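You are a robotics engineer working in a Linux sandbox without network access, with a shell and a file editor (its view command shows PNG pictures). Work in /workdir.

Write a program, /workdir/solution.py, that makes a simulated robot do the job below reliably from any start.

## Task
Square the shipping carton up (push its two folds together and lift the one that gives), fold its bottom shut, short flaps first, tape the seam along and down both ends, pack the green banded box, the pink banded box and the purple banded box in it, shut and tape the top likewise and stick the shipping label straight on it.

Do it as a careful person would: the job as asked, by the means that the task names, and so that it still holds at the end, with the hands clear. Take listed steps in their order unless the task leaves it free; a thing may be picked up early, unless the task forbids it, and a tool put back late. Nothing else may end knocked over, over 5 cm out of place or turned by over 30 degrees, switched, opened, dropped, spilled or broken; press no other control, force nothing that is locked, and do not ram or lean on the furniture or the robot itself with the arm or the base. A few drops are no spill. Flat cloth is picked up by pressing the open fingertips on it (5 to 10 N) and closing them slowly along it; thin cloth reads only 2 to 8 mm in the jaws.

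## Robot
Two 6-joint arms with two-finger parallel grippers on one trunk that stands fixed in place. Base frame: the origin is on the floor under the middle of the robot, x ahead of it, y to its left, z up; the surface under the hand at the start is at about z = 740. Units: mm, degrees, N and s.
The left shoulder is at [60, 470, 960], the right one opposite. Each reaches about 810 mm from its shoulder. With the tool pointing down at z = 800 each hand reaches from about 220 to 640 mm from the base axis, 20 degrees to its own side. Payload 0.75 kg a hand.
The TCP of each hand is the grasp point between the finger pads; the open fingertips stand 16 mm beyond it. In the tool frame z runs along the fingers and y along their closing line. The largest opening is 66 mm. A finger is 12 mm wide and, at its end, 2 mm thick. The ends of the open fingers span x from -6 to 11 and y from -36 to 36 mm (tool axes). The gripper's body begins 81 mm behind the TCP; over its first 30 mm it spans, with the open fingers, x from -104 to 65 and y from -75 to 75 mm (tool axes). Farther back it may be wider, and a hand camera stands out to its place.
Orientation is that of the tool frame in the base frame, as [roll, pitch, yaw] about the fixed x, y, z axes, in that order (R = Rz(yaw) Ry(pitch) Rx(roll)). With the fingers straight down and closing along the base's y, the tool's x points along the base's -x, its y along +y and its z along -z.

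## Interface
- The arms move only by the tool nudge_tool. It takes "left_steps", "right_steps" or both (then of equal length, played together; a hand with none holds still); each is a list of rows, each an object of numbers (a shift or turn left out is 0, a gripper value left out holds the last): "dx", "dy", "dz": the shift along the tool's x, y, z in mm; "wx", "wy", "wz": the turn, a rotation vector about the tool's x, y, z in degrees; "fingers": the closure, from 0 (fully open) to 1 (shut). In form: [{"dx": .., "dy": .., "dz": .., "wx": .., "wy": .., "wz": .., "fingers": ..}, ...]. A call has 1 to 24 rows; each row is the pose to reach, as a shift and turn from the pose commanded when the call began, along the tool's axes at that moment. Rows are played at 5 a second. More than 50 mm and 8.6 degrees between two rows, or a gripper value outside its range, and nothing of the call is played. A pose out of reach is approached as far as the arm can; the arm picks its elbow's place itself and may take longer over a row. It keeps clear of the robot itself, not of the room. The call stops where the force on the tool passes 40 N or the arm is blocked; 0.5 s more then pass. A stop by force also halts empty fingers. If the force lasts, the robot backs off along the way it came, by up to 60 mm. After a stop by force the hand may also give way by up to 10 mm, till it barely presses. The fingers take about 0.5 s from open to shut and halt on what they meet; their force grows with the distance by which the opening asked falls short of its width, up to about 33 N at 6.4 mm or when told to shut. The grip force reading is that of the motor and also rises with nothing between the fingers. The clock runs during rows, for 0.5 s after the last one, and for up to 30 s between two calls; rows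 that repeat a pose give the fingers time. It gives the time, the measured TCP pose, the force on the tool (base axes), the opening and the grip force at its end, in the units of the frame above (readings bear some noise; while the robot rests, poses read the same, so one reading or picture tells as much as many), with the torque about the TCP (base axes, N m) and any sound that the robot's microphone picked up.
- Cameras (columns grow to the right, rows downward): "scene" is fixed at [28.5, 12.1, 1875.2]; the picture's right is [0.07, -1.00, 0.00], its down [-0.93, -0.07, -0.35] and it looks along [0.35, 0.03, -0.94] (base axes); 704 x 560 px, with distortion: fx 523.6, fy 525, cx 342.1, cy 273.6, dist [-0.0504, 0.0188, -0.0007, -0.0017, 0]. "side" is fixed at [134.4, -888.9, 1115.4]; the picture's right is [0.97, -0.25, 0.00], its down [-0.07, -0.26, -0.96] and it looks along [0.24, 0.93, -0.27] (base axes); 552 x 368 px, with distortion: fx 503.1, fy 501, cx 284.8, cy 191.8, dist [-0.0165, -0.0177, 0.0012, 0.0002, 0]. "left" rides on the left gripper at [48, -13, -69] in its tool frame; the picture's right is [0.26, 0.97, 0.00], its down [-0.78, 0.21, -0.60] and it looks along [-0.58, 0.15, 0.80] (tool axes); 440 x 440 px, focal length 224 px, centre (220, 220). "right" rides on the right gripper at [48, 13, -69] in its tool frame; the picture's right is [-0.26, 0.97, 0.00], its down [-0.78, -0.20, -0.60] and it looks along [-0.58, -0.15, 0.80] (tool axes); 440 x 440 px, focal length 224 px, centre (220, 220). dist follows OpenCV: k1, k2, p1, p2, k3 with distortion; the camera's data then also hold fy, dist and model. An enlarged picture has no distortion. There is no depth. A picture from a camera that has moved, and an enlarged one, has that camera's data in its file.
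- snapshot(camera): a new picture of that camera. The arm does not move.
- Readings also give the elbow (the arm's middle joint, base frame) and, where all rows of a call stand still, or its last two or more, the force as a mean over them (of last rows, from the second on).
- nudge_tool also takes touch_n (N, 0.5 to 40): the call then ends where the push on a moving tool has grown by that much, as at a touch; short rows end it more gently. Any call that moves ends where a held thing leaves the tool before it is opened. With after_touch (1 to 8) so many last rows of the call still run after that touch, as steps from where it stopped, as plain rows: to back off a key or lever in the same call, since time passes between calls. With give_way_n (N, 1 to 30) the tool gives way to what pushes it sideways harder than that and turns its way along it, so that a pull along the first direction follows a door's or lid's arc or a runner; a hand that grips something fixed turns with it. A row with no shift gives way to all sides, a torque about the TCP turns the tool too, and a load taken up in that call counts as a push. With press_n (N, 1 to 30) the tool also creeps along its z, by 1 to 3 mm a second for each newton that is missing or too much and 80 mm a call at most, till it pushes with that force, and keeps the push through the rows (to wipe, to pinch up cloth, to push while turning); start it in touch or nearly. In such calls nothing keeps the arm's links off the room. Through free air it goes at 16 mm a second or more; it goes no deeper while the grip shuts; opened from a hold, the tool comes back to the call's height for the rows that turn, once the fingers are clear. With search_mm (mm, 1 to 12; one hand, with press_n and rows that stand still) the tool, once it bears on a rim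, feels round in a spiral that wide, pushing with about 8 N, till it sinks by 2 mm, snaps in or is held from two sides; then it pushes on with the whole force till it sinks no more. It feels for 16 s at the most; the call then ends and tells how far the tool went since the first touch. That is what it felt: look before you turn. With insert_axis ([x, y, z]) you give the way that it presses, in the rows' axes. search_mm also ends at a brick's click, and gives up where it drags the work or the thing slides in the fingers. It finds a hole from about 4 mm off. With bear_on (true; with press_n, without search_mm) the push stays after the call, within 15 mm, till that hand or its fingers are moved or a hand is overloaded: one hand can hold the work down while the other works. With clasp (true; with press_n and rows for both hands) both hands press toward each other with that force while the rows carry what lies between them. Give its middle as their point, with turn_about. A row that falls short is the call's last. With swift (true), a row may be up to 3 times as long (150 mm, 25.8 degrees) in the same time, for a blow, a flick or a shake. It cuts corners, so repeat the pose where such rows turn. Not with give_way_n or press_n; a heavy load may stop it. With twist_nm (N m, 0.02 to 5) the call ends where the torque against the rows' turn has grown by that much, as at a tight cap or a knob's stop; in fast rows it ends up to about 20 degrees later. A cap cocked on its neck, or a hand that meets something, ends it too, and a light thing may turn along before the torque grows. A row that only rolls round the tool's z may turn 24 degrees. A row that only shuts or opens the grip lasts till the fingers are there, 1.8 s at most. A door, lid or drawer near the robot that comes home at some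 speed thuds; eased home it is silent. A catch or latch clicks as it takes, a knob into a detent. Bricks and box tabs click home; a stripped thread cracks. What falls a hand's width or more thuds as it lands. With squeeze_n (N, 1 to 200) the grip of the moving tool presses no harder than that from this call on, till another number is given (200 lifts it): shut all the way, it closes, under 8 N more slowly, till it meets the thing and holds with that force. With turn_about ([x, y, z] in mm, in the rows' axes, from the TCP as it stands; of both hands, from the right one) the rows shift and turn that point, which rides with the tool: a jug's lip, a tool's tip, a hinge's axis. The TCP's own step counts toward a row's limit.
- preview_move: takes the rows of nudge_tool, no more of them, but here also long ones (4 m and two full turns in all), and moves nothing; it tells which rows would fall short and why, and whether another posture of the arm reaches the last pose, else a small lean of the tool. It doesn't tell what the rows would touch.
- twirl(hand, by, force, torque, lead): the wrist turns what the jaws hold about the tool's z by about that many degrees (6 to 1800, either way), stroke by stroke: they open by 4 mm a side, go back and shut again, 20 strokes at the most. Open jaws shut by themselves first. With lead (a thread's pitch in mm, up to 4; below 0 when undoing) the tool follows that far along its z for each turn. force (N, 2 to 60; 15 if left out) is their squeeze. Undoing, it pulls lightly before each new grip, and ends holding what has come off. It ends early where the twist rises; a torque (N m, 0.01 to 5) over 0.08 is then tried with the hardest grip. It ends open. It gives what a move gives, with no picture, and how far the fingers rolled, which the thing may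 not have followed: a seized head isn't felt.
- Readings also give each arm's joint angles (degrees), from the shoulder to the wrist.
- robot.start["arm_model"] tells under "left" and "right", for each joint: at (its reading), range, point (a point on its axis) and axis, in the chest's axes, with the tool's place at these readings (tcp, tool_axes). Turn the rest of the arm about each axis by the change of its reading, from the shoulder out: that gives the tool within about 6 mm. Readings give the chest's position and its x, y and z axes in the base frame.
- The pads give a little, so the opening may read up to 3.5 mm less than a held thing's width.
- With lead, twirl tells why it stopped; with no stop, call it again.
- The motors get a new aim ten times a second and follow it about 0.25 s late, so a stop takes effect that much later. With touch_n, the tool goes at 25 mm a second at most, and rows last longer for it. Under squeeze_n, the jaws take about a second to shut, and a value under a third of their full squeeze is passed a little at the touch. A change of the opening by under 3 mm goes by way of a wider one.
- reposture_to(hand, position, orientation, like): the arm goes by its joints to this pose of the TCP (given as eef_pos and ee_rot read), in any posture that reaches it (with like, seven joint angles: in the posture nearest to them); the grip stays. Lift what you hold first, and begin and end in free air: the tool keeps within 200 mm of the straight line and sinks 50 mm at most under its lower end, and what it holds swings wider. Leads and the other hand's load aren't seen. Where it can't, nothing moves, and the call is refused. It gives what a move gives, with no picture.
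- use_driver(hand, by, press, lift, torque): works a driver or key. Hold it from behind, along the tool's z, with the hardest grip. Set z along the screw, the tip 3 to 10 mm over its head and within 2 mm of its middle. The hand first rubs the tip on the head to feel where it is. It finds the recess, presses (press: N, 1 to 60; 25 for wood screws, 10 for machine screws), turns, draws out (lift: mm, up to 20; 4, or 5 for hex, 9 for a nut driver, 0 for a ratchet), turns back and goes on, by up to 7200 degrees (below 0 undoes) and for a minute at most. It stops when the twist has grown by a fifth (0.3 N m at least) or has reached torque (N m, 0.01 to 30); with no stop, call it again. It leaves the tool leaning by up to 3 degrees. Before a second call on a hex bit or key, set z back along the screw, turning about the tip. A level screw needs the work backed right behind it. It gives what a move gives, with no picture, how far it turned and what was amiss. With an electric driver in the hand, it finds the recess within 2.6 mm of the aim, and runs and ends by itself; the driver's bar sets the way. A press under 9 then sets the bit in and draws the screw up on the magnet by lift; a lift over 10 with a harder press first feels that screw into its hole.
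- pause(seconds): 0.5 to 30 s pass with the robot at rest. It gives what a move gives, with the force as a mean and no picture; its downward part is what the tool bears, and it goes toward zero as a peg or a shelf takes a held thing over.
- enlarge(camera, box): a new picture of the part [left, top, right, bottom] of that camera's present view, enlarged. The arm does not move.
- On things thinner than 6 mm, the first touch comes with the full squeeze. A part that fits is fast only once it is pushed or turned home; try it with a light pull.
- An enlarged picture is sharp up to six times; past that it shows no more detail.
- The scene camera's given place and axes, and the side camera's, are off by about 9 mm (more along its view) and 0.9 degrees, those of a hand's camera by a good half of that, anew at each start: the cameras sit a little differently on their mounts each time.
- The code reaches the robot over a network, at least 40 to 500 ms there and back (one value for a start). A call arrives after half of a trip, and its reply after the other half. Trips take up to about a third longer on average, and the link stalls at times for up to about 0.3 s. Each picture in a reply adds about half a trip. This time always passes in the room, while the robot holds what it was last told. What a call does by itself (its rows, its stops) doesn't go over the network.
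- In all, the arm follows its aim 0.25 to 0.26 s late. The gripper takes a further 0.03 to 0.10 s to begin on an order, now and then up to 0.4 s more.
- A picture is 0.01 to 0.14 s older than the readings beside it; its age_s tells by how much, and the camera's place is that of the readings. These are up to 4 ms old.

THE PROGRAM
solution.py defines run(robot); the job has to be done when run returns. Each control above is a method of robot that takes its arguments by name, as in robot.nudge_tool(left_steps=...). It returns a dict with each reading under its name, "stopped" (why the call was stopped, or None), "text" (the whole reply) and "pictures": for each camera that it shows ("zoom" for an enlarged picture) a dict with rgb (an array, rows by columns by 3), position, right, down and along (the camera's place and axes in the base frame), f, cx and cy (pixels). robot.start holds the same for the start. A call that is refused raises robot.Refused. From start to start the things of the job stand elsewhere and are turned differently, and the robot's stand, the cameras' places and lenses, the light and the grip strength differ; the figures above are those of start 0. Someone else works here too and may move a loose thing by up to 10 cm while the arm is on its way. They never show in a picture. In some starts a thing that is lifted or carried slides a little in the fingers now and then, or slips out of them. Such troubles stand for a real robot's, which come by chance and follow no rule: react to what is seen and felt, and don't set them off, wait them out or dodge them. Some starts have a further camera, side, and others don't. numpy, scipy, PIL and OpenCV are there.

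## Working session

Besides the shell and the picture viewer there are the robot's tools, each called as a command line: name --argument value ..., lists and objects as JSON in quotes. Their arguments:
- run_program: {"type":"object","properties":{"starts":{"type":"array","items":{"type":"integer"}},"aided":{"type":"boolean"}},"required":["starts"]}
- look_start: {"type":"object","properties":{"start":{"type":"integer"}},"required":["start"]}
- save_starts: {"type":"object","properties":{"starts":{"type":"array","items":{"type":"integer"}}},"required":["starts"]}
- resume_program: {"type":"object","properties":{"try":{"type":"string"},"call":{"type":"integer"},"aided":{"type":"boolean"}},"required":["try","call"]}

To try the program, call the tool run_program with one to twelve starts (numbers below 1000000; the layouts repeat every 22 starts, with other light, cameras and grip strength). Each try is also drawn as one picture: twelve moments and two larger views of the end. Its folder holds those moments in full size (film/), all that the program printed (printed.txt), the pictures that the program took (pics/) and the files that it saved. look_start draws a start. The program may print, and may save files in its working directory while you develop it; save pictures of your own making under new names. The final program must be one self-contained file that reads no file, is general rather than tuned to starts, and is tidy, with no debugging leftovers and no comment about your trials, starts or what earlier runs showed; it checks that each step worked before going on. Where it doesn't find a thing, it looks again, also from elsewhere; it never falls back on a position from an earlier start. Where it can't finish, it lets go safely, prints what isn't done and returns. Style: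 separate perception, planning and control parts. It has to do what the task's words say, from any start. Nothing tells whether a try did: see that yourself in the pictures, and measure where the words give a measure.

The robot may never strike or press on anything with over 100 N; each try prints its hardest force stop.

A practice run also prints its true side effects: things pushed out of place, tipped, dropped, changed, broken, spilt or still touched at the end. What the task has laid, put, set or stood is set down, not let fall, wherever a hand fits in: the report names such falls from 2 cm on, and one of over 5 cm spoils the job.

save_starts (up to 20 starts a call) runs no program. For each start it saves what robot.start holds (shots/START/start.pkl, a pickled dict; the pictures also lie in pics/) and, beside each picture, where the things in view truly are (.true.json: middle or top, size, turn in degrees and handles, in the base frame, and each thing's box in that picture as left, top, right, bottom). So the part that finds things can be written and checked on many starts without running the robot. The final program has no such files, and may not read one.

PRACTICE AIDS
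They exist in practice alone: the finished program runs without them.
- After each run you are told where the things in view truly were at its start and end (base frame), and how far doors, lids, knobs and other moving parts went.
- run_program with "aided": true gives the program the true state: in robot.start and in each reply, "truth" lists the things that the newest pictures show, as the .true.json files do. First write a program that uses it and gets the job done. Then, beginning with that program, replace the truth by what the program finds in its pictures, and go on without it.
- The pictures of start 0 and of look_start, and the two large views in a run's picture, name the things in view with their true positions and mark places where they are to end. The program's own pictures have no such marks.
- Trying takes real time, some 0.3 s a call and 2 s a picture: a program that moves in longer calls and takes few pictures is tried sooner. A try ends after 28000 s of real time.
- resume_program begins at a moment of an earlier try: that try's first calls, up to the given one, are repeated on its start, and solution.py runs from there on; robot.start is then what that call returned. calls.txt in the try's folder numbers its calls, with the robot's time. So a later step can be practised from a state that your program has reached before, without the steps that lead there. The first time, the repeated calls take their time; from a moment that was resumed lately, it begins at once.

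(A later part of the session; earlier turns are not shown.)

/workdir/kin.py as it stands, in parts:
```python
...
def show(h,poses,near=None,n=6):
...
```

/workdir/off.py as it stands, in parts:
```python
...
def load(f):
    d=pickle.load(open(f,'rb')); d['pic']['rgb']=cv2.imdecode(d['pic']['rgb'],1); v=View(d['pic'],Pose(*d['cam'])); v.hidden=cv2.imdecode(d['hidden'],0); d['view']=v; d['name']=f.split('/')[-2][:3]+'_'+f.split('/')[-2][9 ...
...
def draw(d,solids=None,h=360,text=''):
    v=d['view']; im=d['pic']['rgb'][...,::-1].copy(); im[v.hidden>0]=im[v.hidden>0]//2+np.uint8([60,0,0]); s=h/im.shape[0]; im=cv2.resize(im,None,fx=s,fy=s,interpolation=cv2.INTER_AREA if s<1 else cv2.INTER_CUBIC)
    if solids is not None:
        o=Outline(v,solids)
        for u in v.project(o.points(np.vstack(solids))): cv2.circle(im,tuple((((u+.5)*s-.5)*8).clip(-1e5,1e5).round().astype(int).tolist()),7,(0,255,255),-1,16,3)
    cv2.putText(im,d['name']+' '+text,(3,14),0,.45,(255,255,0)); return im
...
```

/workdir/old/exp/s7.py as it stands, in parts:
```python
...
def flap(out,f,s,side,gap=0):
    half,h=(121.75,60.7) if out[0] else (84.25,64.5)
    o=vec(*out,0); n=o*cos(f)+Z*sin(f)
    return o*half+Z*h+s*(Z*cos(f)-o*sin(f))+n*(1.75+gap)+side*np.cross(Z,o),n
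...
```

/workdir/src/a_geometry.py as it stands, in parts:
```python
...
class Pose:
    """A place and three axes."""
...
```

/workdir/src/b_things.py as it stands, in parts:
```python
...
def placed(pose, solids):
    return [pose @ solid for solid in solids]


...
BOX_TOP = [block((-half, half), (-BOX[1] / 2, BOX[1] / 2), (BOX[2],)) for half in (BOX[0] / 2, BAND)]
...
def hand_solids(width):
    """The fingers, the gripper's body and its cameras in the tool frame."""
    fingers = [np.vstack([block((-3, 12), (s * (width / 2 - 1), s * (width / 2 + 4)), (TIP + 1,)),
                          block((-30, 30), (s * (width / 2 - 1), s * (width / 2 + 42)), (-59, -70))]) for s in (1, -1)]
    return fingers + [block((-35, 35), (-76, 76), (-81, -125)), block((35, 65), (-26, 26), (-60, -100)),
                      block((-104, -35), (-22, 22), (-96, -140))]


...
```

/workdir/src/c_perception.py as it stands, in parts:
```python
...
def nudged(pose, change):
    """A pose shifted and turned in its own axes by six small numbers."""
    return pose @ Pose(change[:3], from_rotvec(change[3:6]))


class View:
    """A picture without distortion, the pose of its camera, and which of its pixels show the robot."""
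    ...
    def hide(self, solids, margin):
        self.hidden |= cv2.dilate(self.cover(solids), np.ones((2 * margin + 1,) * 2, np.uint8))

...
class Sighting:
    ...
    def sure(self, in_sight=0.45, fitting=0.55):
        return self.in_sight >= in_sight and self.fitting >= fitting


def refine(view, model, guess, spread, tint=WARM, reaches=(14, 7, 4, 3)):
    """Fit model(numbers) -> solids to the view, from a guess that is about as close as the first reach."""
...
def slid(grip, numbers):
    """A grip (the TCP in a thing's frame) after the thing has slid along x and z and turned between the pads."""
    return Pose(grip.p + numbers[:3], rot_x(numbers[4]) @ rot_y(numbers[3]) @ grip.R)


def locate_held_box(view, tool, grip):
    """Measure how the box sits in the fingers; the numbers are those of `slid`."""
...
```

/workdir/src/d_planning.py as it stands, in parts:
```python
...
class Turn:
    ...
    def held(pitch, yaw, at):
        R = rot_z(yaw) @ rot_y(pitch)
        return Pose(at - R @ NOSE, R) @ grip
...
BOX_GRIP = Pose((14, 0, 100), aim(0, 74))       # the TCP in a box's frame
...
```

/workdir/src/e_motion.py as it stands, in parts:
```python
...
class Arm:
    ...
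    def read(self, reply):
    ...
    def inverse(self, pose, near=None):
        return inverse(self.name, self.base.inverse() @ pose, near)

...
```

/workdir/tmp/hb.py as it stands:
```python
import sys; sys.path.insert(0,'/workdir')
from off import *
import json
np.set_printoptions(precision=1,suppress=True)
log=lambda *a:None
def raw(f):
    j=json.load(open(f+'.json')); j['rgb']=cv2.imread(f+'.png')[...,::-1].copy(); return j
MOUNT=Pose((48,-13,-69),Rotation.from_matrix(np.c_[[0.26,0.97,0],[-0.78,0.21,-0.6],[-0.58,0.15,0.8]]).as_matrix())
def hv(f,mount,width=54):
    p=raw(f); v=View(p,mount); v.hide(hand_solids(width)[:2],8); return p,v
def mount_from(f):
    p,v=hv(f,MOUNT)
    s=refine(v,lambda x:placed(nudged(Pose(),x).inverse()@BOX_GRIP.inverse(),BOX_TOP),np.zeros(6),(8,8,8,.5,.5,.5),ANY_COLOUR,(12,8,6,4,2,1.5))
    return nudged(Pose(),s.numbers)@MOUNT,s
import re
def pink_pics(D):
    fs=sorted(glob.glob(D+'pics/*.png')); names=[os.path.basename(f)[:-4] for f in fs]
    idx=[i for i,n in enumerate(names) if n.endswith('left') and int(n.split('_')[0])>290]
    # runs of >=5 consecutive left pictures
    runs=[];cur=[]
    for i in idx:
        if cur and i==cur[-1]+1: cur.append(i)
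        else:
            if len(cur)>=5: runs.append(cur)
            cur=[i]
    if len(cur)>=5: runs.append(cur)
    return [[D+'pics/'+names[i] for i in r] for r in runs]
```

```bash
cd /workdir && cat > tmp/h205d.py <<'P'
exec(open('tmp/hb.py').read())
D='runs/082_start205/pics/'
m,s=mount_from(D+'323_left'); rng=np.random.default_rng(0)
for k in range(14):
    mm=nudged(Pose(),rng.normal(size=6)*(2,1,2,.7,1,.7))@m
    p,v=hv(D+'348_left',mm); s=locate_held_box(v,Pose(),BOX_GRIP)
    g=slid(BOX_GRIP,s.numbers) if s.sure(.25,.6) else BOX_GRIP
    p,v=hv(D+'351_left',mm); t=locate_held_box(v,Pose(),g)
    print(s.numbers,'%.2f'%s.fitting,'| next',t.numbers,'%.2f'%t.fitting)
P
python3 tmp/h205d.py; ls runs/081_start128/view_*.pkl | wc -l; du -sh runs
```

```text
[0.1 0.2 1.7 1.2 0.1] 0.98 | next [ 0.2 -0.1  0.5 -0.7 -0. ] 0.88
[ 1.2  0.1  1.7  2.8 -0.5] 0.79 | next [ 0.4 -0.  -0.3  0.  -0.5] 0.82
[ -0.7   0.1   5.  -12.6  -0.2] 0.71 | next [ 0.2  0.1 -0.  -0.2  0.1] 0.56
[-0.8 -0.1  2.6  3.1  0.2] 0.80 | next [ 0.1 -0.1 -0.1  0.1  0.2] 0.86
[ 0.9  0.1  1.   2.3 -0.5] 0.93 | next [ 0.4  0.2 -0.3  0.  -0.2] 0.81
[-1.3  0.2 -0.5  0.4  0.1] 0.93 | next [-1.3  0.3  1.9  1.7 -0.1] 0.89
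[-0.9 -0.3  1.5  2.   0.1] 0.79 | next [-0.2  0.   1.  -1.4  0.2] 0.88
[ 0.4 -0.3  4.   0.8 -0.7] 0.87 | next [ 0.8 -0.6 -0.9 -2.9 -0.8] 0.88
[ 1.2 -0.2  4.4  2.5 -0.6] 0.89 | next [-1.2  0.5  3.   0.8  0.5] 0.71
[-0.3  0.2  0.2  2.3  0.5] 0.88 | next [-0.5 -0.3 -0.1 -2.3  0. ] 0.86
[-1.4  0.5  3.9  0.4  0.6] 0.93 | next [-0.2  0.1  0.3 -0.1 -0.1] 0.91
[ 1.3 -0.3  4.3  2.  -0.9] 0.82 | next [ 0.2 -0.1  0.1  0.3 -0.6] 0.79
[1.1 0.3 4.4 0.9 0.3] 0.93 | next [ 0.3  0.1  0.1 -0.1  0.2] 0.93
[ 0.6 -0.4  0.3  0.8 -0.1] 0.93 | next [ 0.1 -0.6  0.2  0.5 -0.4] 0.93
115
5.1G	runs
```

```bash
cd /workdir
cat exp/dbg.py | sed -n 1,200p | grep -n "arms\|mounts" ; cat > tmp/held0.py <<'P'
exec(open('tmp/hb.py').read())
data=[]
for f in sorted(glob.glob('runs/0[678]*/view_*.pkl')):
    d=pickle.load(open(f,'rb'))
    if d['kind']!='hand' or d['args'][0]!='left' or d['stage'] in ('calibrate','stock','seal','seal2'): continue
    a=d['arms']['left']
    w=[x for x in a if np.ndim(x)==0]
    if not data: print(a,d['stage'])
    if not 48<w[0]<60: continue
    data.append(dict(name=f.split('/')[1][:3]+'_'+f.split('/')[1][9:]+'#'+f[-7:-4],stage=d['stage'],pic={k:d['pic'][k] for k in ('rgb','f','cx','cy')},mount=d['mounts']['left'],width=w[0]))
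print(len(data)); pickle.dump(data,open('tmp/held.pkl','wb'))
P
python3 tmp/held0.py
```

```text
30:        a = self.arms[h]; t = want[h] @ vec(0, 0, TIP)
59:            arms={h:(x.angles,x.offset,x.width,x.pose.p,x.pose.R) for h,x in self.motion.arms.items()},mounts={h:(x.p,x.R) for h,x in self.mounts.items()}),open('view_%03d.pkl'%r.n,'wb'))
77:    name,n,arms,eyes,rest=min((Unp(io.BytesIO(base64.b64decode(c))).load() for c in RESUME),key=lambda c:sum(np.abs(c[2][h]['reading'].p-r.start[h+'_eef_pos']).sum() for h in HANDS)); r.n=n
81:    for h in HANDS: m.arms[h].__dict__.update(arms[h])
96:        open('ck_%s.txt'%f,'w').write('%d %s'%(r.n,dumps((f,r.n,{h:a.__dict__ for h,a in job.motion.arms.items()},{k:v for k,v in job.eyes.__dict__.items() if k!='motion'},{k:v for k,v in job.__dict__.items() if k not in('motion','eyes','left','right')}))))
(array([ 24. ,  15. , 119.3,  68.9,  46.6,  57.9]), array([-0. , -0. ,  0.1, -1.5, -0. ,  6.2]), 35.8, array([379.4, 180.3, 888. ]), array([[-0. , -1. , -0. ],
       [-0.7,  0. , -0.7],
       [ 0.7,  0. , -0.7]])) flip
(array([ -8.6,  35.2,  66.5,  17.9,  75.7, -87.1]), array([-0. , -0. ,  0.1, -1.5, -0. ,  6.2]), 65.9, array([588.6, 494.1, 916.4]), array([[-0.4,  0.9,  0.1],
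       [ 0.9,  0.4, -0.3],
       [-0.3, -0. , -1. ]])) pack
(array([ 66.8,  29. ,  47.7, -27.7,  90.9,  58.4]), array([-0. , -0. ,  0.1, -1.5, -0. ,  6.2]), 54.5, array([ 357.8,   23.3, 1091.1]), array([[-0.9, -0. ,  0.5],
       [-0. ,  1. ,  0. ],
       [-0.5,  0. , -0.9]])) pack
1158
```

```bash
cd /workdir && cat > tmp/held1.py <<'P'
exec(open('tmp/hb.py').read())
import time
def shadowless(w): return np.eye(3)-(1-w)/3
model=lambda x: placed(slid(BOX_GRIP,x).inverse(),BOX_TOP)
D='runs/082_start205/pics/'
m,s=mount_from(D+'323_left')
ims=[]
for n in ('348','353','356','358'):
    p,v=hv(D+n+'_left',m)
    for w in (1,.5,.3):
        t0=time.time()
        fits=[refine(v,model,(dx,0,dz,t,0),(6,2,8,10,4),shadowless(w),(6,4,2,1.5)) for t in range(-14,71,7) for dz in (0,6) for dx in (-12,-6,0,6,12)]
        fits.sort(key=lambda f:-f.fitting); u=[]
        for f in fits:
            if all(np.abs(f.numbers-g.numbers).max()>4 for g in u): u.append(f)
        print(n,w,' | '.join('%s %.2f'%(f.numbers[[0,2,3]],f.fitting) for f in u[:4]),'%.3f'%((time.time()-t0)/len(fits)))
    ims.append(draw(dict(view=v,pic=dict(rgb=p['rgb']),name=n),model(u[0].numbers)))
show(ims,4)
P
python3 tmp/held1.py
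```

```text
348 1 [0.2 0.4 0.7] 0.93 | [ 5.2 -0.3  2. ] 0.77 | [ 5.9 -2.2 -5.8] 0.75 | [12.   0.8 -0.2] 0.73 0.015
348 0.5 [0.5 0.4 0.8] 1.00 | [-4.   1.3  0.3] 0.75 | [ 6.2 -2.3 -5.9] 0.70 | [-11.8   0.1  -2.9] 0.68 0.014
348 0.3 [0.3 0.6 0.9] 0.98 | [ 6.8 -2.7 -6.4] 0.72 | [  2.4   9.4 -13.2] 0.70 | [-4.7  7.5  5.8] 0.68 0.012
353 1 [ 6.7 -2.3 26.9] 1.00 | [ 7.1 -0.2 20.7] 0.75 | [ 1.1 -1.4 23.7] 0.69 | [ 8.   2.  14.7] 0.68 0.017
353 0.5 [ 6.8 -2.7 26.5] 1.00 | [ 8.3  5.7 12.3] 0.62 | [ 8.  -1.7 15. ] 0.61 | [8.8 5.5 7.9] 0.60 0.016
353 0.3 [ 7.  -3.  26.2] 0.98 | [ 8.3  1.4 33.2] 0.63 | [ 7.7 -1.5 16.7] 0.60 | [ 8.4  5.8 12.2] 0.55 0.015
356 1 [ 8.8 -5.4 37.9] 0.90 | [ 4.5 -3.9 34.9] 0.73 | [ 9.4  0.8 26.2] 0.72 | [-7.5 -0.7 28.7] 0.63 0.018
356 0.5 [ 8.8 -5.4 37.9] 0.96 | [ 9.2 -0.4 28.2] 0.71 | [-7.4 -1.8 27.5] 0.63 | [-1.4 -2.  31.6] 0.61 0.018
356 0.3 [ 9.1 -5.3 38.6] 0.98 | [ 9.2 -0.4 28.1] 0.71 | [ 1.3 -2.4 33.7] 0.63 | [ 9.4  0.9 21.9] 0.55 0.016
358 1 [ 3.1 -4.8 49.4] 0.62 | [14.   6.2 34.1] 0.58 | [ 0.3  0.5 53.1] 0.57 | [ 5.4 -3.8 55.2] 0.55 0.017
358 0.5 [ 3.  -5.1 50. ] 0.57 | [ 5.3 -4.2 55.8] 0.51 | [-11.5  -1.8  38.8] 0.50 | [16.1  2.7 34.3] 0.44 0.016
358 0.3 [ 3.6 -4.6 51.8] 0.51 | [-11.6  -1.7  38.8] 0.50 | [ 5.3 -4.2 55.8] 0.49 | [-1.  -2.4 47.9] 0.48 0.016
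```

View /workdir/tmp/v.png

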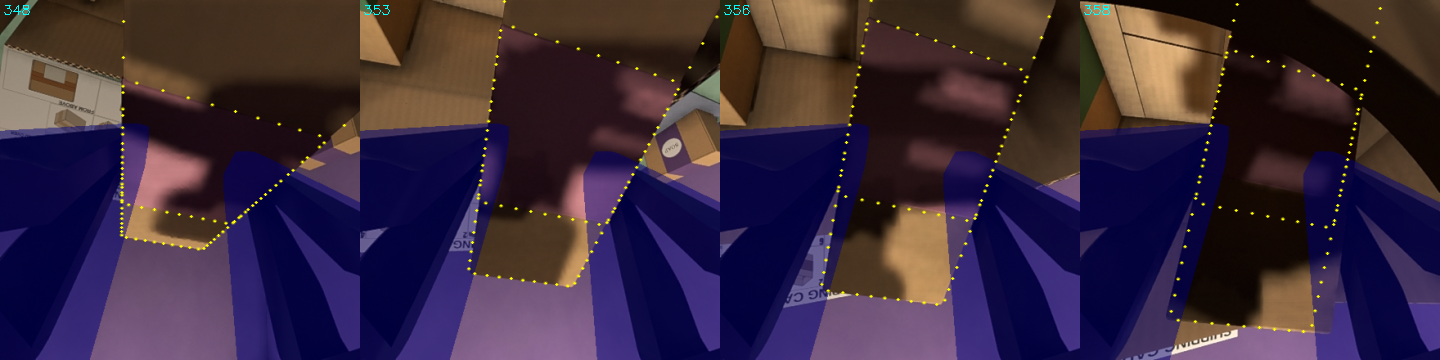

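```bash
cd /workdir && cat > tmp/held2.py <<'P'
exec(open('tmp/hb.py').read())
from multiprocessing import Pool
cv2.setNumThreads(1)
def shadowless(w): return np.eye(3)-(1-w)/3
model=lambda x: placed(slid(BOX_GRIP,x).inverse(),BOX_TOP)
data=[d for d in pickle.load(open('tmp/held.pkl','rb')) if d['stage'] in('pack','green','pink','purple')]
def view_of(d,err=np.zeros(6)):
    p=dict(d['pic']); p['rgb']=cv2.imdecode(p['rgb'],1); v=View(p,nudged(Pose(),err)@Pose(*d['mount'])); v.hide(hand_solids(d['width'])[:2],8); return p,v
def job(i):
    d=data[i]; p,v=view_of(d); out={}
    for w in (1,.5,.35):
        f=refine(v,model,np.zeros(5),(4,2,8,10,4),shadowless(w),(6,4,2,1.5)); out[w]=np.r_[f.numbers,f.in_sight,f.fitting]
    G=[(.25*t+dx,0,dz-.12*t,t,0) for t in range(-14,36,7) for dx in (-6,0,6) for dz in (0,6)]
    out['all']=np.array([np.r_[f.numbers,f.in_sight,f.fitting] for f in (refine(v,model,g,(4,2,8,10,4),shadowless(.4),(6,4,2,1.5)) for g in G)])
    return out
if __name__=='__main__':
    with Pool(2) as P: R=P.map(job,range(len(data)),8)
    pickle.dump(R,open('tmp/held_res.pkl','wb'))
P
time OMP_NUM_THREADS=1 OPENBLAS_NUM_THREADS=1 python3 tmp/held2.py
```

```text
real	9m30.405s
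user	18m34.610s
sys	0m2.958s
```

```bash
cd /workdir && cat > tmp/held3.py <<'P'
exec(open('tmp/held2.py').read().replace("__name__=='__main__'","False"))
R=pickle.load(open('tmp/held_res.pkl','rb')); np.set_printoptions(precision=2,suppress=True)
for w in (1,.5,.35):
    A=np.array([r[w] for r in R]); print(w,'fit pct',np.percentile(A[:,6],[0,.5,1,2,5,10,50]))
best=np.array([r['all'][r['all'][:,6].argmax()] for r in R])
print('best',np.percentile(best,[0,.5,1,5,50,95,99,99.5,100],axis=0))
sec=[]
for r,b in zip(R,best):
    o=r['all'][np.abs(r['all'][:,:5]-b[:5]).max(axis=1)>5]; sec.append(o[:,6].max())
sec=np.array(sec); print('second',np.percentile(sec,[50,90,99,100]),'gap',np.percentile(best[:,6]-sec,[0,1,2,5,10,50]))
for d,r,b,s in zip(data,R,best,sec):
    if b[6]<.8 or np.abs(b[:5]-r[.35][:5]).max()>3.5 or abs(b[3])>6: print(d['name'],b,'%.2f'%s,'| nominal',r[.35][[0,2,3,6]],r[1][[0,2,3,6]])
P
python3 tmp/held3.py; cmp solution.py old/final_082.py && echo same
```

```text
1 fit pct [0.12 0.38 0.44 0.52 0.66 0.75 0.95]
0.5 fit pct [0.23 0.36 0.42 0.51 0.64 0.76 0.98]
0.35 fit pct [0.23 0.34 0.44 0.49 0.65 0.74 0.98]
best [[ -9.56  -0.71  -8.23 -19.73  -0.74   0.34   0.47]
 [ -6.8   -0.68  -5.17 -13.61  -0.58   0.39   0.52]
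 [ -6.21  -0.66  -4.8   -5.97  -0.51   0.39   0.6 ]
 [ -5.51  -0.49  -3.09  -0.82  -0.35   0.41   0.79]
 [ -0.79  -0.04  -0.24   0.11   0.     0.44   0.98]
 [  1.2    0.36   3.86   2.33   0.38   0.48   1.  ]
 [  2.93   0.53   6.24   4.28   0.54   0.49   1.  ]
 [  3.98   0.57   6.6    4.5    0.63   0.51   1.  ]
 [  9.03   0.79   9.63   9.41   0.74   0.52   1.  ]]
second [0.73 0.81 0.88 0.92] gap [0.01 0.03 0.05 0.1  0.14 0.24]
060_54#256 [2.3  0.14 9.23 6.69 0.2  0.51 1.  ] 0.80 | nominal [0.47 3.4  0.15 0.5 ] [0.59 3.31 0.02 0.52]
063_44#344 [ 4.39 -0.68  6.46  1.88  0.03  0.49  0.9 ] 0.79 | nominal [0.39 4.63 2.43 0.73] [0.79 4.64 2.6  0.86]
063_44#350 [ 4.05 -0.54  5.21  4.32 -0.46  0.49  0.88] 0.68 | nominal [ 0.25  2.72 -0.46  0.39] [ 0.3   2.86 -0.15  0.49]
063_44#352 [ 4.25 -0.49  5.3   3.79 -0.09  0.49  1.  ] 0.76 | nominal [0.34 5.58 2.99 0.67] [ 0.13  0.36 -2.44  0.58]
063_44#354 [ 4.41 -0.43  4.39  4.48  0.16  0.49  0.86] 0.67 | nominal [-0.01  4.94  2.77  0.71] [ 0.54  1.07 -0.85  0.6 ]
063_44#356 [ 3.96 -0.63  5.    4.92 -0.18  0.49  0.88] 0.83 | nominal [0.17 4.54 2.49 0.69] [-0.49 -0.44 -2.82  0.74]
063_44#408 [-0.76  0.15 -3.02  0.87 -0.2   0.45  0.78] 0.69 | nominal [-0.75 -2.96  0.84  0.78] [-0.58 -2.31 -0.21  0.89]
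063_44#411 [-0.68  0.12 -3.3   0.86 -0.27  0.45  0.67] 0.55 | nominal [-0.6  -3.41  0.83  0.67] [-0.71 -2.89  0.79  0.74]
063_44#413 [-0.63  0.22 -3.38  0.87 -0.25  0.45  0.76] 0.59 | nominal [-0.64 -3.38  0.87  0.78] [-0.59 -3.26  0.65  0.83]
063_44#415 [-0.52  0.28 -2.43 -0.42 -0.14  0.45  0.7 ] 0.59 | nominal [-0.54 -2.39 -0.45  0.7 ] [-0.5  -2.45 -0.52  0.74]
067_47#276 [-3.86  0.39  4.28 -0.18  0.15  0.47  0.98] 0.71 | nominal [-0.16  3.29  0.36  0.78] [-0.21  3.21  0.28  0.78]
067_47#278 [-3.9   0.39  3.96  0.17  0.11  0.47  1.  ] 0.81 | nominal [0.23 3.03 0.96 0.78] [0.14 2.97 0.86 0.8 ]
067_47#280 [-4.21  0.34  4.34  0.37  0.09  0.47  1.  ] 0.81 | nominal [0.26 3.01 0.98 0.78] [-0.73  0.73 -1.74  0.65]
067_47#301 [-5.09  0.07  3.28  1.71 -0.33  0.46  1.  ] 0.84 | nominal [-0.45  0.38  0.76  0.81] [-0.35  0.37  0.79  0.78]
067_47#309 [-4.24 -0.06  1.95  0.82 -0.61  0.44  1.  ] 0.82 | nominal [-0.31  0.16  0.45  0.8 ] [-0.13  0.23  0.77  0.78]
067_56#259 [ -9.56   0.02   1.53 -18.23  -0.1    0.35   0.75] 0.68 | nominal [-0.21  1.12  1.21  0.35] [0.19 1.34 1.12 0.44]
067_56#263 [ -3.58  -0.01   0.51 -14.81   0.23   0.34   0.54] 0.53 | nominal [0.08 1.08 0.81 0.28] [0.11 1.14 0.95 0.44]
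067_56#265 [ -9.37   0.     3.82 -15.74   0.07   0.35   0.58] 0.56 | nominal [0.14 1.12 1.27 0.36] [0.56 1.06 1.56 0.56]
067_56#267 [ -3.53  -0.06   7.93 -15.63  -0.07   0.43   0.52] 0.44 | nominal [ 0.57  4.06 -0.16  0.24] [ 0.62  4.12 -0.26  0.38]
067_56#273 [-5.68  0.02  4.89 -7.19  0.03  0.42  0.51] 0.48 | nominal [ 0.59  2.37 -4.3   0.44] [ 0.59  2.32 -4.24  0.51]
067_56#294 [  2.43   0.28   9.63 -13.28   0.47   0.45   0.54] 0.53 | nominal [0.24 1.47 1.06 0.43] [0.2  0.94 1.44 0.44]
067_56#300 [  2.01   0.01  -2.44 -12.38   0.23   0.38   0.64] 0.61 | nominal [-0.23  1.66  1.29  0.46] [-0.1   1.69  1.74  0.59]
067_56#302 [ 9.03 -0.08 -3.46  9.41 -0.01  0.45  0.61] 0.56 | nominal [-0.35 -0.41  3.78  0.56] [0.03 1.24 1.68 0.67]
067_56#304 [ -3.77   0.11   6.2  -19.73   0.32   0.36   0.62] 0.61 | nominal [ 0.03  0.2  -0.08  0.25] [0.04 0.79 0.32 0.4 ]
067_56#310 [ -9.55   0.08   2.37 -12.92   0.2    0.35   0.5 ] 0.42 | nominal [0.35 0.54 1.67 0.29] [-0.26 -2.28  1.81  0.35]
068_59#346 [-4.56 -0.07 -1.96  0.2  -0.    0.44  0.98] 0.71 | nominal [-0.41 -3.03  0.93  0.71] [-0.72 -2.92  0.83  0.8 ]
068_59#349 [-5.54 -0.32 -0.37  0.77  0.13  0.44  0.98] 0.59 | nominal [-0.67 -2.92  0.3   0.66] [-0.67 -2.92  0.34  0.7 ]
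068_59#351 [-5.75 -0.37 -0.06  1.1  -0.01  0.44  0.91] 0.64 | nominal [-0.53 -3.01  0.5   0.59] [-0.66 -2.94  0.51  0.66]
068_59#353 [-5.95 -0.27 -0.27  1.18 -0.05  0.43  1.  ] 0.71 | nominal [-0.49 -3.08  0.76  0.73] [-0.52 -3.09  0.77  0.76]
068_59#355 [-5.52 -0.13 -0.8   0.78 -0.12  0.43  1.  ] 0.72 | nominal [-0.66 -2.81  0.94  0.8 ] [-0.58 -2.92  0.89  0.76]
068_62#300 [-5.31 -0.07 -0.82  1.85 -0.59  0.43  0.89] 0.70 | nominal [-1.02 -3.48  0.24  0.86] [-0.79 -3.64  0.63  0.86]
068_62#302 [-5.2  -0.12 -0.87  1.7  -0.7   0.42  0.91] 0.72 | nominal [-0.53 -3.7   0.73  0.8 ] [-0.57 -3.65  0.74  0.89]
068_62#331 [ 1.18  0.14 -1.64  0.41  0.22  0.43  0.8 ] 0.64 | nominal [-0.01 -1.11 -0.17  0.68] [ 0.   -1.26  0.06  0.74]
068_63#256 [-4.57  0.19  0.62  0.78 -0.24  0.46  1.  ] 0.88 | nominal [-0.29 -0.33  1.39  0.82] [-0.36 -0.39  1.24  0.8 ]
068_63#262 [-4.61  0.13  1.09  0.43 -0.19  0.46  0.94] 0.76 | nominal [-0.46 -0.29  0.67  0.78] [-0.61 -0.34  0.65  0.78]
068_63#264 [-5.53  0.07  2.18  1.24 -0.1   0.46  0.91] 0.70 | nominal [-1.02 -2.35 -1.6   0.77] [-1.26 -2.07 -1.34  0.84]
068_63#318 [-5.85 -0.47  7.    0.61 -0.41  0.52  0.79] 0.72 | nominal [-0.02  4.82  1.1   0.58] [0.13 5.22 1.05 0.69]
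068_63#321 [-7.71 -0.4   6.52 -0.67 -0.23  0.51  0.71] 0.64 | nominal [ 0.02  0.04 -3.87  0.44] [-0.09 -1.89 -3.46  0.69]
068_63#323 [-7.85 -0.41  6.28 -0.1  -0.21  0.51  0.71] 0.55 | nominal [-0.02  2.63  4.3   0.52] [-0.02  3.15  4.78  0.64]
068_63#325 [-7.72 -0.49  6.57  0.55 -0.42  0.51  0.75] 0.62 | nominal [-0.08  0.92 -4.17  0.55] [-0.03  0.8  -4.04  0.62]
068_63#327 [-5.78 -0.22  5.68  0.84  0.09  0.52  0.75] 0.62 | nominal [-0.03  4.52  0.55  0.48] [-0.13  4.41  0.79  0.54]
069_69#268 [-4.03  0.03  2.24  0.01 -0.06  0.45  0.91] 0.73 | nominal [-0.28  1.02  0.33  0.72] [-0.26  0.91  0.41  0.78]
069_72#302 [ 2.45  0.1   6.74  2.   -0.35  0.47  0.98] 0.76 | nominal [-0.4   2.16  6.22  0.62] [ 0.15 -0.39  3.22  0.51]
072_73#288 [-3.55 -0.03 -1.04  2.21 -0.05  0.43  0.86] 0.74 | nominal [-0.28 -1.33 -3.91  0.7 ] [-0.1  -0.52 -4.93  0.7 ]
072_73#306 [-3.74 -0.23 -5.72  1.99 -0.03  0.4   0.85] 0.71 | nominal [-0.76 -3.15 -5.26  0.39] [-0.99 -3.51 -5.    0.5 ]
072_73#309 [-5.06 -0.06 -4.74  3.15 -0.04  0.39  0.82] 0.68 | nominal [-0.88 -2.79 -5.37  0.46] [-0.95 -2.81 -5.62  0.44]
072_73#311 [-5.41 -0.01 -3.44  2.85 -0.04  0.39  0.7 ] 0.69 | nominal [-0.64 -2.88 -5.68  0.4 ] [-0.84 -2.73 -5.89  0.44]
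072_73#320 [-0.21  0.04 -8.23  3.9   0.53  0.39  0.97] 0.67 | nominal [-0.14 -3.21 -0.42  0.47] [-0.12 -3.16 -0.35  0.42]
072_73#369 [-0.67  0.05 -3.02 -1.71 -0.05  0.43  0.77] 0.63 | nominal [-0.67 -3.02 -1.72  0.8 ] [-0.67 -3.   -1.65  0.75]
072_73#373 [-0.42 -0.11 -2.85 -1.71 -0.2   0.43  0.66] 0.61 | nominal [-0.43 -2.86 -1.72  0.66] [-0.43 -2.84 -1.64  0.64]
072_73#375 [-0.41 -0.13 -2.83 -1.65 -0.2   0.43  0.68] 0.54 | nominal [-0.51 -2.83 -1.65  0.68] [-0.46 -2.8  -1.62  0.65]
072_73#377 [-0.51 -0.13 -2.97 -1.45 -0.31  0.44  0.69] 0.55 | nominal [-0.5  -2.96 -1.42  0.71] [-0.48 -2.99 -1.43  0.73]
072_73#379 [-0.4  -0.08 -3.15 -1.57 -0.36  0.44  0.64] 0.61 | nominal [-0.39 -3.15 -1.55  0.64] [-0.3  -3.24 -1.61  0.75]
072_77#281 [-6.17 -0.12  1.92  0.79 -0.28  0.45  0.98] 0.91 | nominal [-0.58  0.39  1.63  0.85] [-0.83  0.49  1.51  0.87]
072_77#285 [-5.73 -0.01  1.88  0.29  0.02  0.45  1.  ] 0.80 | nominal [-0.67  0.63  1.06  0.8 ] [-0.82 -2.68 -2.36  0.72]
072_77#287 [-5.8   0.05  1.8   0.15 -0.01  0.45  1.  ] 0.80 | nominal [-0.7   0.48  1.11  0.8 ] [-0.86  0.56  1.07  0.85]
072_77#289 [-5.82  0.12  1.56  0.54 -0.04  0.45  0.96] 0.78 | nominal [-0.51  0.35  1.49  0.78] [-0.7   0.4   1.47  0.85]
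072_77#291 [-5.82  0.05  1.65  0.65  0.16  0.45  1.  ] 0.80 | nominal [-0.64  0.42  1.55  0.76] [-0.75  0.39  1.46  0.8 ]
072_77#339 [-2.93 -0.05  6.21  3.57 -0.02  0.49  0.94] 0.77 | nominal [0.37 1.86 0.76 0.58] [-1.27  4.2   2.29  0.96]
072_77#345 [-3.27  0.02  6.76  3.2  -0.3   0.48  0.98] 0.72 | nominal [-0.02  2.73  0.66  0.75] [-0.37  3.22  1.09  0.83]
072_77#347 [-2.77 -0.01  6.02  3.43  0.01  0.49  1.  ] 0.79 | nominal [0.43 1.89 0.72 0.5 ] [0.4  1.95 0.79 0.55]
073_66#384 [ 5.14  0.06 -5.23  0.01  0.01  0.4   0.73] 0.72 | nominal [-0.55 -4.97 -0.1   0.74] [-0.54 -4.94 -0.15  0.77]
073_66#388 [-0.44 -0.23 -5.07 -0.46 -0.39  0.42  0.63] 0.50 | nominal [-0.43 -5.1  -0.49  0.63] [-0.46 -5.04 -0.42  0.63]
073_66#390 [-0.72 -0.03 -4.98  0.3   0.05  0.42  0.6 ] 0.50 | nominal [-0.72 -5.02  0.31  0.67] [-0.67 -4.88  0.28  0.56]
073_66#392 [-0.53 -0.17 -5.01  0.28 -0.25  0.42  0.65] 0.54 | nominal [-0.51 -5.02  0.3   0.65] [-0.34 -4.98  0.33  0.59]
073_66#394 [-0.46 -0.11 -5.1   0.25 -0.26  0.43  0.57] 0.52 | nominal [-0.51 -5.08  0.22  0.57] [-0.23 -1.74 -3.94  0.37]
073_80#350 [-6.46 -0.01 -0.44  0.31 -0.02  0.48  1.  ] 0.84 | nominal [-0.58 -1.78  1.14  0.84] [-0.64 -1.78  1.05  0.85]
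073_80#354 [-5.51  0.1  -0.86 -0.36  0.12  0.47  0.98] 0.78 | nominal [-0.43 -1.79  0.55  0.76] [-0.35 -1.73  0.66  0.78]
073_80#356 [-5.57  0.13 -0.79 -0.28  0.06  0.47  0.98] 0.80 | nominal [-0.44 -1.66  0.79  0.8 ] [-0.47 -1.74  0.75  0.78]
073_80#358 [-6.35  0.04 -0.52  0.23 -0.04  0.48  1.  ] 0.82 | nominal [-0.69 -1.79  0.99  0.81] [-0.67 -1.81  0.98  0.81]
073_80#360 [-5.57  0.13 -1.03 -0.09 -0.    0.45  1.  ] 0.73 | nominal [-0.85 -1.98  0.72  0.81] [-0.83 -1.97  0.75  0.81]
073_81#280 [-5.46 -0.06 -1.82  0.26 -0.06  0.42  0.98] 0.77 | nominal [-0.62 -2.78  1.    0.74] [-0.5  -2.8   1.    0.79]
073_81#286 [-5.77 -0.07 -1.32 -0.04 -0.2   0.42  1.  ] 0.71 | nominal [-0.24 -2.47  0.83  0.74] [-0.83 -5.31 -2.28  0.85]
073_81#288 [-5.3   0.01 -1.26 -0.57 -0.11  0.43  0.93] 0.70 | nominal [-0.6  -2.62  0.9   0.67] [-0.03 -1.13 -0.51  0.4 ]
073_81#290 [-6.47  0.2  -0.9   0.66 -0.03  0.43  1.  ] 0.71 | nominal [-0.77 -2.73  0.97  0.71] [-0.69 -2.77  0.95  0.76]
073_81#292 [-5.3  -0.07 -1.96  0.16  0.    0.42  1.  ] 0.74 | nominal [-0.13 -2.71  1.18  0.71] [ 0.   -2.72  1.17  0.73]
073_84#311 [ 2.23  0.23  5.41  3.7  -0.09  0.46  0.98] 0.82 | nominal [ 0.25  0.83 -1.83  0.53] [ 0.36 -0.22 -2.83  0.68]
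073_84#313 [2.2  0.31 5.4  3.79 0.03 0.47 1.  ] 0.80 | nominal [ 0.12  0.27 -2.29  0.56] [ 0.17  0.28 -2.35  0.56]
073_84#317 [2.06 0.2  5.47 4.17 0.08 0.46 1.  ] 0.82 | nominal [ 0.03  0.76 -1.5   0.65] [-0.05  0.78 -1.51  0.67]
073_84#367 [-0.08 -0.24 -3.11 -0.15 -0.25  0.44  0.6 ] 0.58 | nominal [-0.01 -2.95 -0.11  0.57] [ 0.14 -2.87 -0.16  0.58]
073_84#371 [  3.68   0.07   0.08 -12.54   0.04   0.39   0.53] 0.51 | nominal [-0.31 -3.46  0.23  0.49] [-0.28 -3.32  0.1   0.52]
073_84#373 [-5.71 -0.33 -2.68 -0.03 -0.35  0.45  0.72] 0.59 | nominal [-0.24 -3.25 -0.01  0.58] [-0.38 -3.63  0.21  0.58]
073_84#375 [-5.74 -0.37 -2.93  0.11 -0.33  0.45  0.63] 0.61 | nominal [-0.08 -3.11 -0.01  0.58] [-0.23 -3.18  0.04  0.58]
073_84#377 [-5.95 -0.22 -3.21 -0.04 -0.15  0.44  0.67] 0.63 | nominal [-0.24 -3.45  0.06  0.56] [-0.35 -3.67  0.04  0.64]
073_85#339 [-4.15 -0.34  4.67  1.04 -0.17  0.5   0.76] 0.69 | nominal [-0.33  2.33 -0.47  0.7 ] [-0.61  2.77  0.38  0.72]
073_85#343 [-2.05 -0.01  4.22 -0.27 -0.06  0.51  0.79] 0.65 | nominal [-0.29  3.37  1.08  0.71] [-0.59  3.19 -0.11  0.73]
073_85#345 [-1.94 -0.06  3.94 -0.19 -0.04  0.5   0.78] 0.62 | nominal [-0.47  3.16  0.7   0.71] [-0.55  3.15  0.75  0.73]
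074_80#314 [-6.25  0.38  2.03  0.7  -0.01  0.49  0.98] 0.78 | nominal [-0.61  0.04  0.96  0.73] [-0.42  0.01  0.92  0.7 ]
074_80#318 [-5.78  0.3   1.7  -0.05  0.04  0.49  0.98] 0.80 | nominal [-0.12  0.26  0.73  0.8 ] [0.01 0.26 0.72 0.76]
074_80#320 [-5.51  0.04  1.35 -0.07 -0.17  0.48  0.98] 0.82 | nominal [-0.24  0.27  0.84  0.82] [0.08 0.23 0.97 0.83]
074_80#324 [-5.24  0.07  0.96  0.01 -0.14  0.49  0.96] 0.71 | nominal [-0.27 -0.12  0.93  0.82] [-0.05 -0.07  1.01  0.83]
074_80#346 [-4.39  0.21 -0.45  0.09  0.11  0.46  0.98] 0.70 | nominal [-0.61 -1.95 -0.01  0.79] [-0.59 -1.97  0.02  0.81]
074_80#350 [-4.9   0.29 -0.29  0.67 -0.03  0.45  1.  ] 0.78 | nominal [-0.51 -1.99  0.5   0.81] [-0.52 -2.01  0.51  0.81]
074_84#365 [-1.92 -0.16  5.84 -0.39  0.01  0.48  0.78] 0.67 | nominal [-0.56  4.45  0.09  0.62] [-0.51  4.43 -0.04  0.68]
074_84#369 [-1.71 -0.63  6.52 -0.52 -0.28  0.48  0.73] 0.58 | nominal [-0.49  3.27  2.21  0.54] [-0.51  3.9   1.1   0.68]
074_84#371 [-4.07 -0.71  5.93  1.83 -0.23  0.47  0.75] 0.60 | nominal [-0.56  3.6   1.25  0.57] [-0.55  3.43  1.21  0.6 ]
074_84#373 [-1.84 -0.01  5.59 -0.31  0.01  0.48  0.76] 0.70 | nominal [-0.62  4.65  0.46  0.65] [ 0.82  0.52 -4.33  0.58]
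074_84#375 [-1.84 -0.55  6.1  -0.34 -0.19  0.48  0.76] 0.57 | nominal [-0.44  4.18  0.09  0.53] [-0.41  4.2   0.09  0.62]
074_86#331 [-4.1   0.09  0.48  0.2  -0.17  0.45  1.  ] 0.69 | nominal [-0.5  -0.72  0.57  0.8 ] [-0.38 -0.73  0.56  0.71]
074_86#335 [-5.18  0.11  1.99  1.02  0.01  0.45  0.96] 0.68 | nominal [-0.43 -0.76  0.38  0.76] [-0.38 -0.82  0.38  0.76]
074_86#339 [-5.48  0.17  0.36 -0.38 -0.12  0.45  0.98] 0.76 | nominal [-0.4  -0.79  0.52  0.8 ] [-0.38 -0.72  0.55  0.78]
074_88#355 [-6.55 -0.03 -4.06  2.71 -0.21  0.44  0.6 ] 0.55 | nominal [-0.36 -6.85  1.06  0.53] [-0.19 -6.88  1.09  0.63]
074_88#360 [  2.55   0.21  -0.36 -14.84  -0.13   0.39   0.47] 0.41 | nominal [-0.11 -3.72 -3.21  0.28] [-0.08 -2.65 -2.64  0.12]
074_88#362 [-1.99 -0.07 -2.64 -6.5  -0.19  0.41  0.5 ] 0.43 | nominal [-0.69 -2.65 -5.95  0.44] [-0.18 -3.84 -2.97  0.28]
074_88#364 [-6.55 -0.17 -4.54  3.42 -0.34  0.43  0.61] 0.52 | nominal [-0.76 -2.58 -5.9   0.47] [-0.19 -3.83 -1.62  0.3 ]
074_88#366 [-2.15 -0.03 -2.45 -5.57  0.01  0.42  0.47] 0.45 | nominal [-0.11 -2.48 -4.51  0.23] [-0.17 -2.92 -4.16  0.3 ]
074_89#353 [-4.82 -0.15  0.45  1.09 -0.07  0.46  0.96] 0.73 | nominal [-0.79 -1.79  0.11  0.74] [-0.67 -1.85  0.3   0.79]
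074_90#309 [-4.78 -0.02  0.54  1.78 -0.07  0.41  0.86] 0.68 | nominal [-0.98 -2.29 -2.49  0.76] [-1.   -2.33 -2.3   0.79]
077_113#308 [-5.53  0.24  0.78  0.96  0.34  0.46  1.  ] 0.78 | nominal [-1.16 -1.75  0.05  0.72] [-1.8  -1.28  0.22  0.78]
077_113#312 [-5.51  0.18  0.66  0.26  0.3   0.46  1.  ] 0.67 | nominal [-0.65 -1.4  -0.01  0.8 ] [-0.54 -1.48 -0.02  0.69]
077_113#314 [-5.41 -0.04  0.56  0.23  0.07  0.46  1.  ] 0.69 | nominal [-0.49 -0.9   0.58  0.8 ] [-0.34 -0.92  0.62  0.7 ]
077_113#316 [-5.74  0.08  0.87  1.    0.14  0.46  1.  ] 0.65 | nominal [-1.13 -1.47  0.35  0.8 ] [-0.37 -1.25  0.8   0.71]
077_113#318 [-4.92  0.11 -0.43 -0.02  0.21  0.46  1.  ] 0.72 | nominal [-1.16 -1.35  0.47  0.81] [-0.54 -1.23  0.78  0.76]
077_113#338 [-5.22  0.35  0.84  1.69 -0.41  0.45  0.89] 0.84 | nominal [-0.96 -1.71  0.23  0.8 ] [-1.22 -1.51 -0.36  0.78]
077_113#342 [-4.78  0.15  0.3   0.74 -0.33  0.44  0.96] 0.74 | nominal [-1.07 -1.63  0.    0.76] [-1.17 -1.6  -0.15  0.8 ]
077_114#271 [-5.56 -0.55  0.61  0.63 -0.12  0.41  1.  ] 0.72 | nominal [-0.43 -1.23  0.44  0.7 ] [-0.1  -1.26  0.52  0.7 ]
077_114#274 [-4.71 -0.16 -0.34 -0.15 -0.32  0.41  0.98] 0.72 | nominal [-0.77 -1.13  0.09  0.7 ] [-0.83 -1.09  0.2   0.74]
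077_114#276 [-5.66 -0.44  0.85  0.6  -0.3   0.41  0.98] 0.60 | nominal [-0.63 -1.21  0.07  0.65] [-0.82 -1.15  0.01  0.7 ]
077_114#278 [-5.63 -0.43  0.72  0.64 -0.09  0.41  1.  ] 0.71 | nominal [-0.46 -1.24  0.37  0.67] [-0.57 -1.3   0.22  0.7 ]
077_114#280 [-5.73 -0.48  0.83  0.76 -0.01  0.41  1.  ] 0.71 | nominal [-0.42 -1.23  0.41  0.69] [-0.54 -1.3   0.23  0.65]
077_117#334 [-4.57 -0.27 -1.46  1.35  0.18  0.43  0.98] 0.76 | nominal [-0.83 -3.56  0.48  0.79] [-0.93 -3.56  0.38  0.86]
077_119#302 [-5.23  0.55  0.03  0.52 -0.19  0.44  0.98] 0.84 | nominal [-0.19 -1.72  0.86  0.8 ] [-0.5  -1.39  1.02  0.89]
077_119#308 [-6.04  0.05  1.29  0.64 -0.05  0.46  0.98] 0.74 | nominal [-0.76 -1.03  0.83  0.74] [-0.64 -1.11  0.87  0.72]
077_119#310 [-4.97  0.49  0.06  0.28 -0.06  0.45  1.  ] 0.71 | nominal [-0.68 -1.19  0.95  0.76] [-0.29 -1.89  0.07  0.72]
077_119#312 [-5.84  0.08  0.59  0.78 -0.1   0.46  1.  ] 0.76 | nominal [-0.7  -1.14  1.25  0.78] [-0.68 -1.29  1.18  0.8 ]
077_119#314 [-5.51  0.29  0.35  0.76 -0.06  0.45  1.  ] 0.73 | nominal [-0.74 -1.15  1.29  0.71] [-0.38 -1.2   1.4   0.8 ]
077_121#278 [-5.31 -0.5  -2.14 -0.44 -0.07  0.42  1.  ] 0.78 | nominal [-0.41 -3.28  0.05  0.78] [-0.61 -3.19  0.01  0.8 ]
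077_121#284 [-4.8  -0.12 -2.42 -0.96  0.01  0.41  0.93] 0.67 | nominal [-0.66 -3.09 -0.36  0.61] [-0.73 -3.15 -0.34  0.73]
077_121#286 [-4.99 -0.33 -2.22 -0.75 -0.1   0.42  0.95] 0.61 | nominal [-0.93 -2.94 -0.21  0.66] [-0.78 -3.07 -0.3   0.76]
077_121#288 [-5.54 -0.5  -1.79 -0.23  0.    0.42  1.  ] 0.66 | nominal [-0.82 -2.99  0.11  0.66] [-0.85 -3.06  0.04  0.66]
077_121#290 [-5.62 -0.44 -1.74 -0.15  0.03  0.42  1.  ] 0.76 | nominal [-0.82 -3.02  0.08  0.66] [-0.43 -2.99  0.35  0.73]
077_121#308 [-4.89 -0.45 -1.59  0.27 -0.    0.42  0.95] 0.69 | nominal [-0.93 -3.01  0.22  0.71] [-0.97 -3.    0.14  0.68]
077_121#314 [-5.26 -0.71 -0.77  0.53  0.09  0.42  1.  ] 0.64 | nominal [-0.98 -2.89 -0.19  0.68] [-0.85 -2.88 -0.11  0.66]
077_121#316 [-4.74 -0.53 -1.59 -0.14 -0.15  0.42  1.  ] 0.73 | nominal [-0.63 -2.87  0.11  0.66] [-0.65 -2.82  0.25  0.76]
077_121#318 [-4.37 -0.48 -2.33 -0.27 -0.14  0.42  0.95] 0.70 | nominal [-0.5  -3.18  0.15  0.68] [-0.14 -2.96  0.55  0.71]
077_121#320 [-5.73 -0.52 -0.66  0.76 -0.05  0.42  1.  ] 0.70 | nominal [-0.64 -3.09  0.25  0.68] [-0.44 -3.13  0.3   0.78]
077_123#297 [-3.97 -0.23 -0.13  0.85  0.06  0.44  0.78] 0.60 | nominal [-0.55 -0.68  0.1   0.78] [-0.46 -0.66  0.08  0.78]
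080_113#278 [-5.02  0.27  1.86  1.39 -0.29  0.46  0.94] 0.82 | nominal [-0.53 -0.69  0.52  0.81] [-0.68 -0.68  0.38  0.8 ]
080_113#286 [-5.21  0.34  2.46  1.61 -0.38  0.46  0.83] 0.71 | nominal [-0.46 -0.79 -0.13  0.72] [-1.08 -0.45 -1.35  0.74]
080_113#339 [-5.85  0.16  0.07  1.94 -0.14  0.46  0.94] 0.78 | nominal [-1.1  -2.63  0.92  0.81] [-1.16 -2.62  0.9   0.79]
080_113#342 [-4.36  0.08 -1.81 -0.05 -0.21  0.46  0.94] 0.74 | nominal [-0.79 -1.95 -0.38  0.74] [-1.21 -2.58  0.47  0.71]
080_113#344 [-5.32  0.11 -0.48  1.1   0.09  0.46  0.98] 0.68 | nominal [-1.17 -2.54  0.51  0.78] [-1.24 -2.54  0.49  0.8 ]
080_113#346 [-5.34  0.16 -0.47  1.63 -0.01  0.46  0.94] 0.73 | nominal [-1.14 -2.63  0.89  0.8 ] [-1.14 -2.65  0.87  0.8 ]
080_113#348 [-5.77  0.18 -0.05  1.82 -0.1   0.46  0.94] 0.75 | nominal [-1.07 -2.7   0.81  0.8 ] [-1.11 -2.7   0.78  0.8 ]
080_89#274 [-4.78 -0.69 -2.28  0.56 -0.11  0.48  1.  ] 0.79 | nominal [-0.46 -3.59  0.72  0.72] [-0.51 -3.65  0.63  0.76]
080_89#282 [-4.33 -0.38 -2.49  0.14  0.1   0.47  1.  ] 0.71 | nominal [-0.76 -3.35  0.51  0.72] [-0.95 -3.29  0.5   0.76]
080_89#286 [-5.38 -0.21 -1.61  1.13  0.09  0.48  1.  ] 0.78 | nominal [-0.49 -3.59  0.78  0.87] [-0.54 -3.57  0.85  0.89]
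080_89#332 [-3.96 -0.41 -1.28  0.96 -0.02  0.49  1.  ] 0.69 | nominal [-0.26 -2.73  0.72  0.8 ] [-0.27 -2.75  0.62  0.81]
081_125#285 [-5.82  0.03  0.54  0.76 -0.08  0.43  1.  ] 0.74 | nominal [-1.2  -1.26  0.77  0.79] [-0.75 -1.69  0.45  0.83]
081_125#289 [-5.19 -0.02 -0.05  0.02  0.    0.43  0.98] 0.71 | nominal [-0.69 -1.63  0.13  0.79] [-0.54 -1.91 -0.04  0.79]
081_125#291 [-5.42  0.03  0.23  0.11  0.11  0.43  0.93] 0.67 | nominal [-0.97 -1.14  0.63  0.76] [-0.5  -0.99  0.88  0.71]
081_125#293 [-5.43  0.05 -0.02  0.27 -0.04  0.43  1.  ] 0.66 | nominal [-0.9  -1.24  0.85  0.69] [-0.92 -1.26  0.82  0.69]
081_125#295 [-5.61  0.12  0.39  0.71  0.28  0.43  1.  ] 0.65 | nominal [-0.94 -1.26  0.86  0.67] [-0.81 -1.24  0.91  0.64]
081_125#346 [-5.57  0.01  1.77  1.06  0.19  0.43  1.  ] 0.75 | nominal [-0.88 -0.32  0.93  0.84] [-1.04 -0.18  0.97  0.91]
081_125#352 [-4.74 -0.19  0.78  0.17  0.3   0.44  0.98] 0.71 | nominal [-0.82 -0.07  1.05  0.8 ] [-2.03 -2.53 -2.09  0.74]
081_125#354 [-4.89 -0.19  1.18  0.18 -0.02  0.44  0.98] 0.65 | nominal [-0.86 -0.03  0.99  0.73] [-0.76 -0.16  0.98  0.75]
081_125#356 [-5.35 -0.06  1.35  0.65  0.02  0.43  1.  ] 0.68 | nominal [-0.85 -0.28  0.93  0.79] [-0.69 -0.55  0.75  0.74]
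081_127#383 [-5.16 -0.48 -0.8   1.35  0.09  0.47  0.98] 0.91 | nominal [-0.3  -2.57  1.39  0.89] [-0.24 -2.6   1.38  0.89]
081_127#386 [-4.79 -0.53 -1.05  0.84  0.05  0.47  0.98] 0.70 | nominal [-0.51 -2.54  0.89  0.8 ] [-2.22 -3.78 -1.    0.91]
081_127#388 [-5.64 -0.36 -0.03  1.51  0.1   0.46  0.91] 0.67 | nominal [-0.88 -2.48 -0.22  0.62] [-0.9  -2.53 -0.15  0.62]
081_127#390 [-5.26 -0.28 -0.6   1.48  0.15  0.46  0.98] 0.72 | nominal [-0.64 -2.4   1.4   0.79] [-0.4  -2.68  1.2   0.8 ]
081_128#356 [-5.72 -0.46  3.05  1.31 -0.34  0.49  0.72] 0.69 | nominal [-0.5   0.92  0.79  0.57] [-0.14  1.32  0.57  0.72]
081_128#359 [-5.82 -0.58  2.61  0.6  -0.45  0.49  0.62] 0.59 | nominal [-0.24  1.22  0.62  0.45] [-0.29  1.23  0.63  0.53]
081_128#361 [-1.84  0.01  1.43  0.11  0.26  0.47  0.62] 0.55 | nominal [-0.25  1.42  0.52  0.57] [-0.25  1.37  0.52  0.6 ]
081_128#363 [-5.56 -0.6   2.73  0.82 -0.59  0.49  0.68] 0.59 | nominal [-0.14  1.48  0.66  0.55] [-0.12  1.48  0.6   0.52]
081_128#365 [-1.86 -0.02  1.47  0.    0.2   0.47  0.67] 0.62 | nominal [-0.16  1.35  0.56  0.57] [-0.17  1.34  0.62  0.49]
081_129#325 [-6.03 -0.31  1.73  0.01 -0.2   0.44  0.73] 0.56 | nominal [-0.55  0.32  0.1   0.6 ] [-0.47  0.3   0.05  0.6 ]
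081_129#329 [-5.92 -0.37  1.85 -0.43 -0.24  0.43  0.73] 0.50 | nominal [-0.16  0.62 -0.3   0.55] [-0.21  0.66 -0.38  0.55]
081_129#331 [-5.77 -0.49  1.83 -0.26 -0.5   0.46  0.79] 0.48 | nominal [-0.17  0.66 -0.2   0.47] [-0.2   0.68 -0.27  0.49]
081_129#333 [-5.88 -0.44  1.73  0.02 -0.49  0.44  0.71] 0.56 | nominal [-0.13  0.48  0.01  0.49] [-0.38  0.4   0.03  0.58]
081_129#335 [-5.77 -0.06  0.5  -0.33  0.07  0.42  0.77] 0.59 | nominal [-0.3   0.13  0.42  0.59] [-0.18  0.41 -0.18  0.61]
same
```

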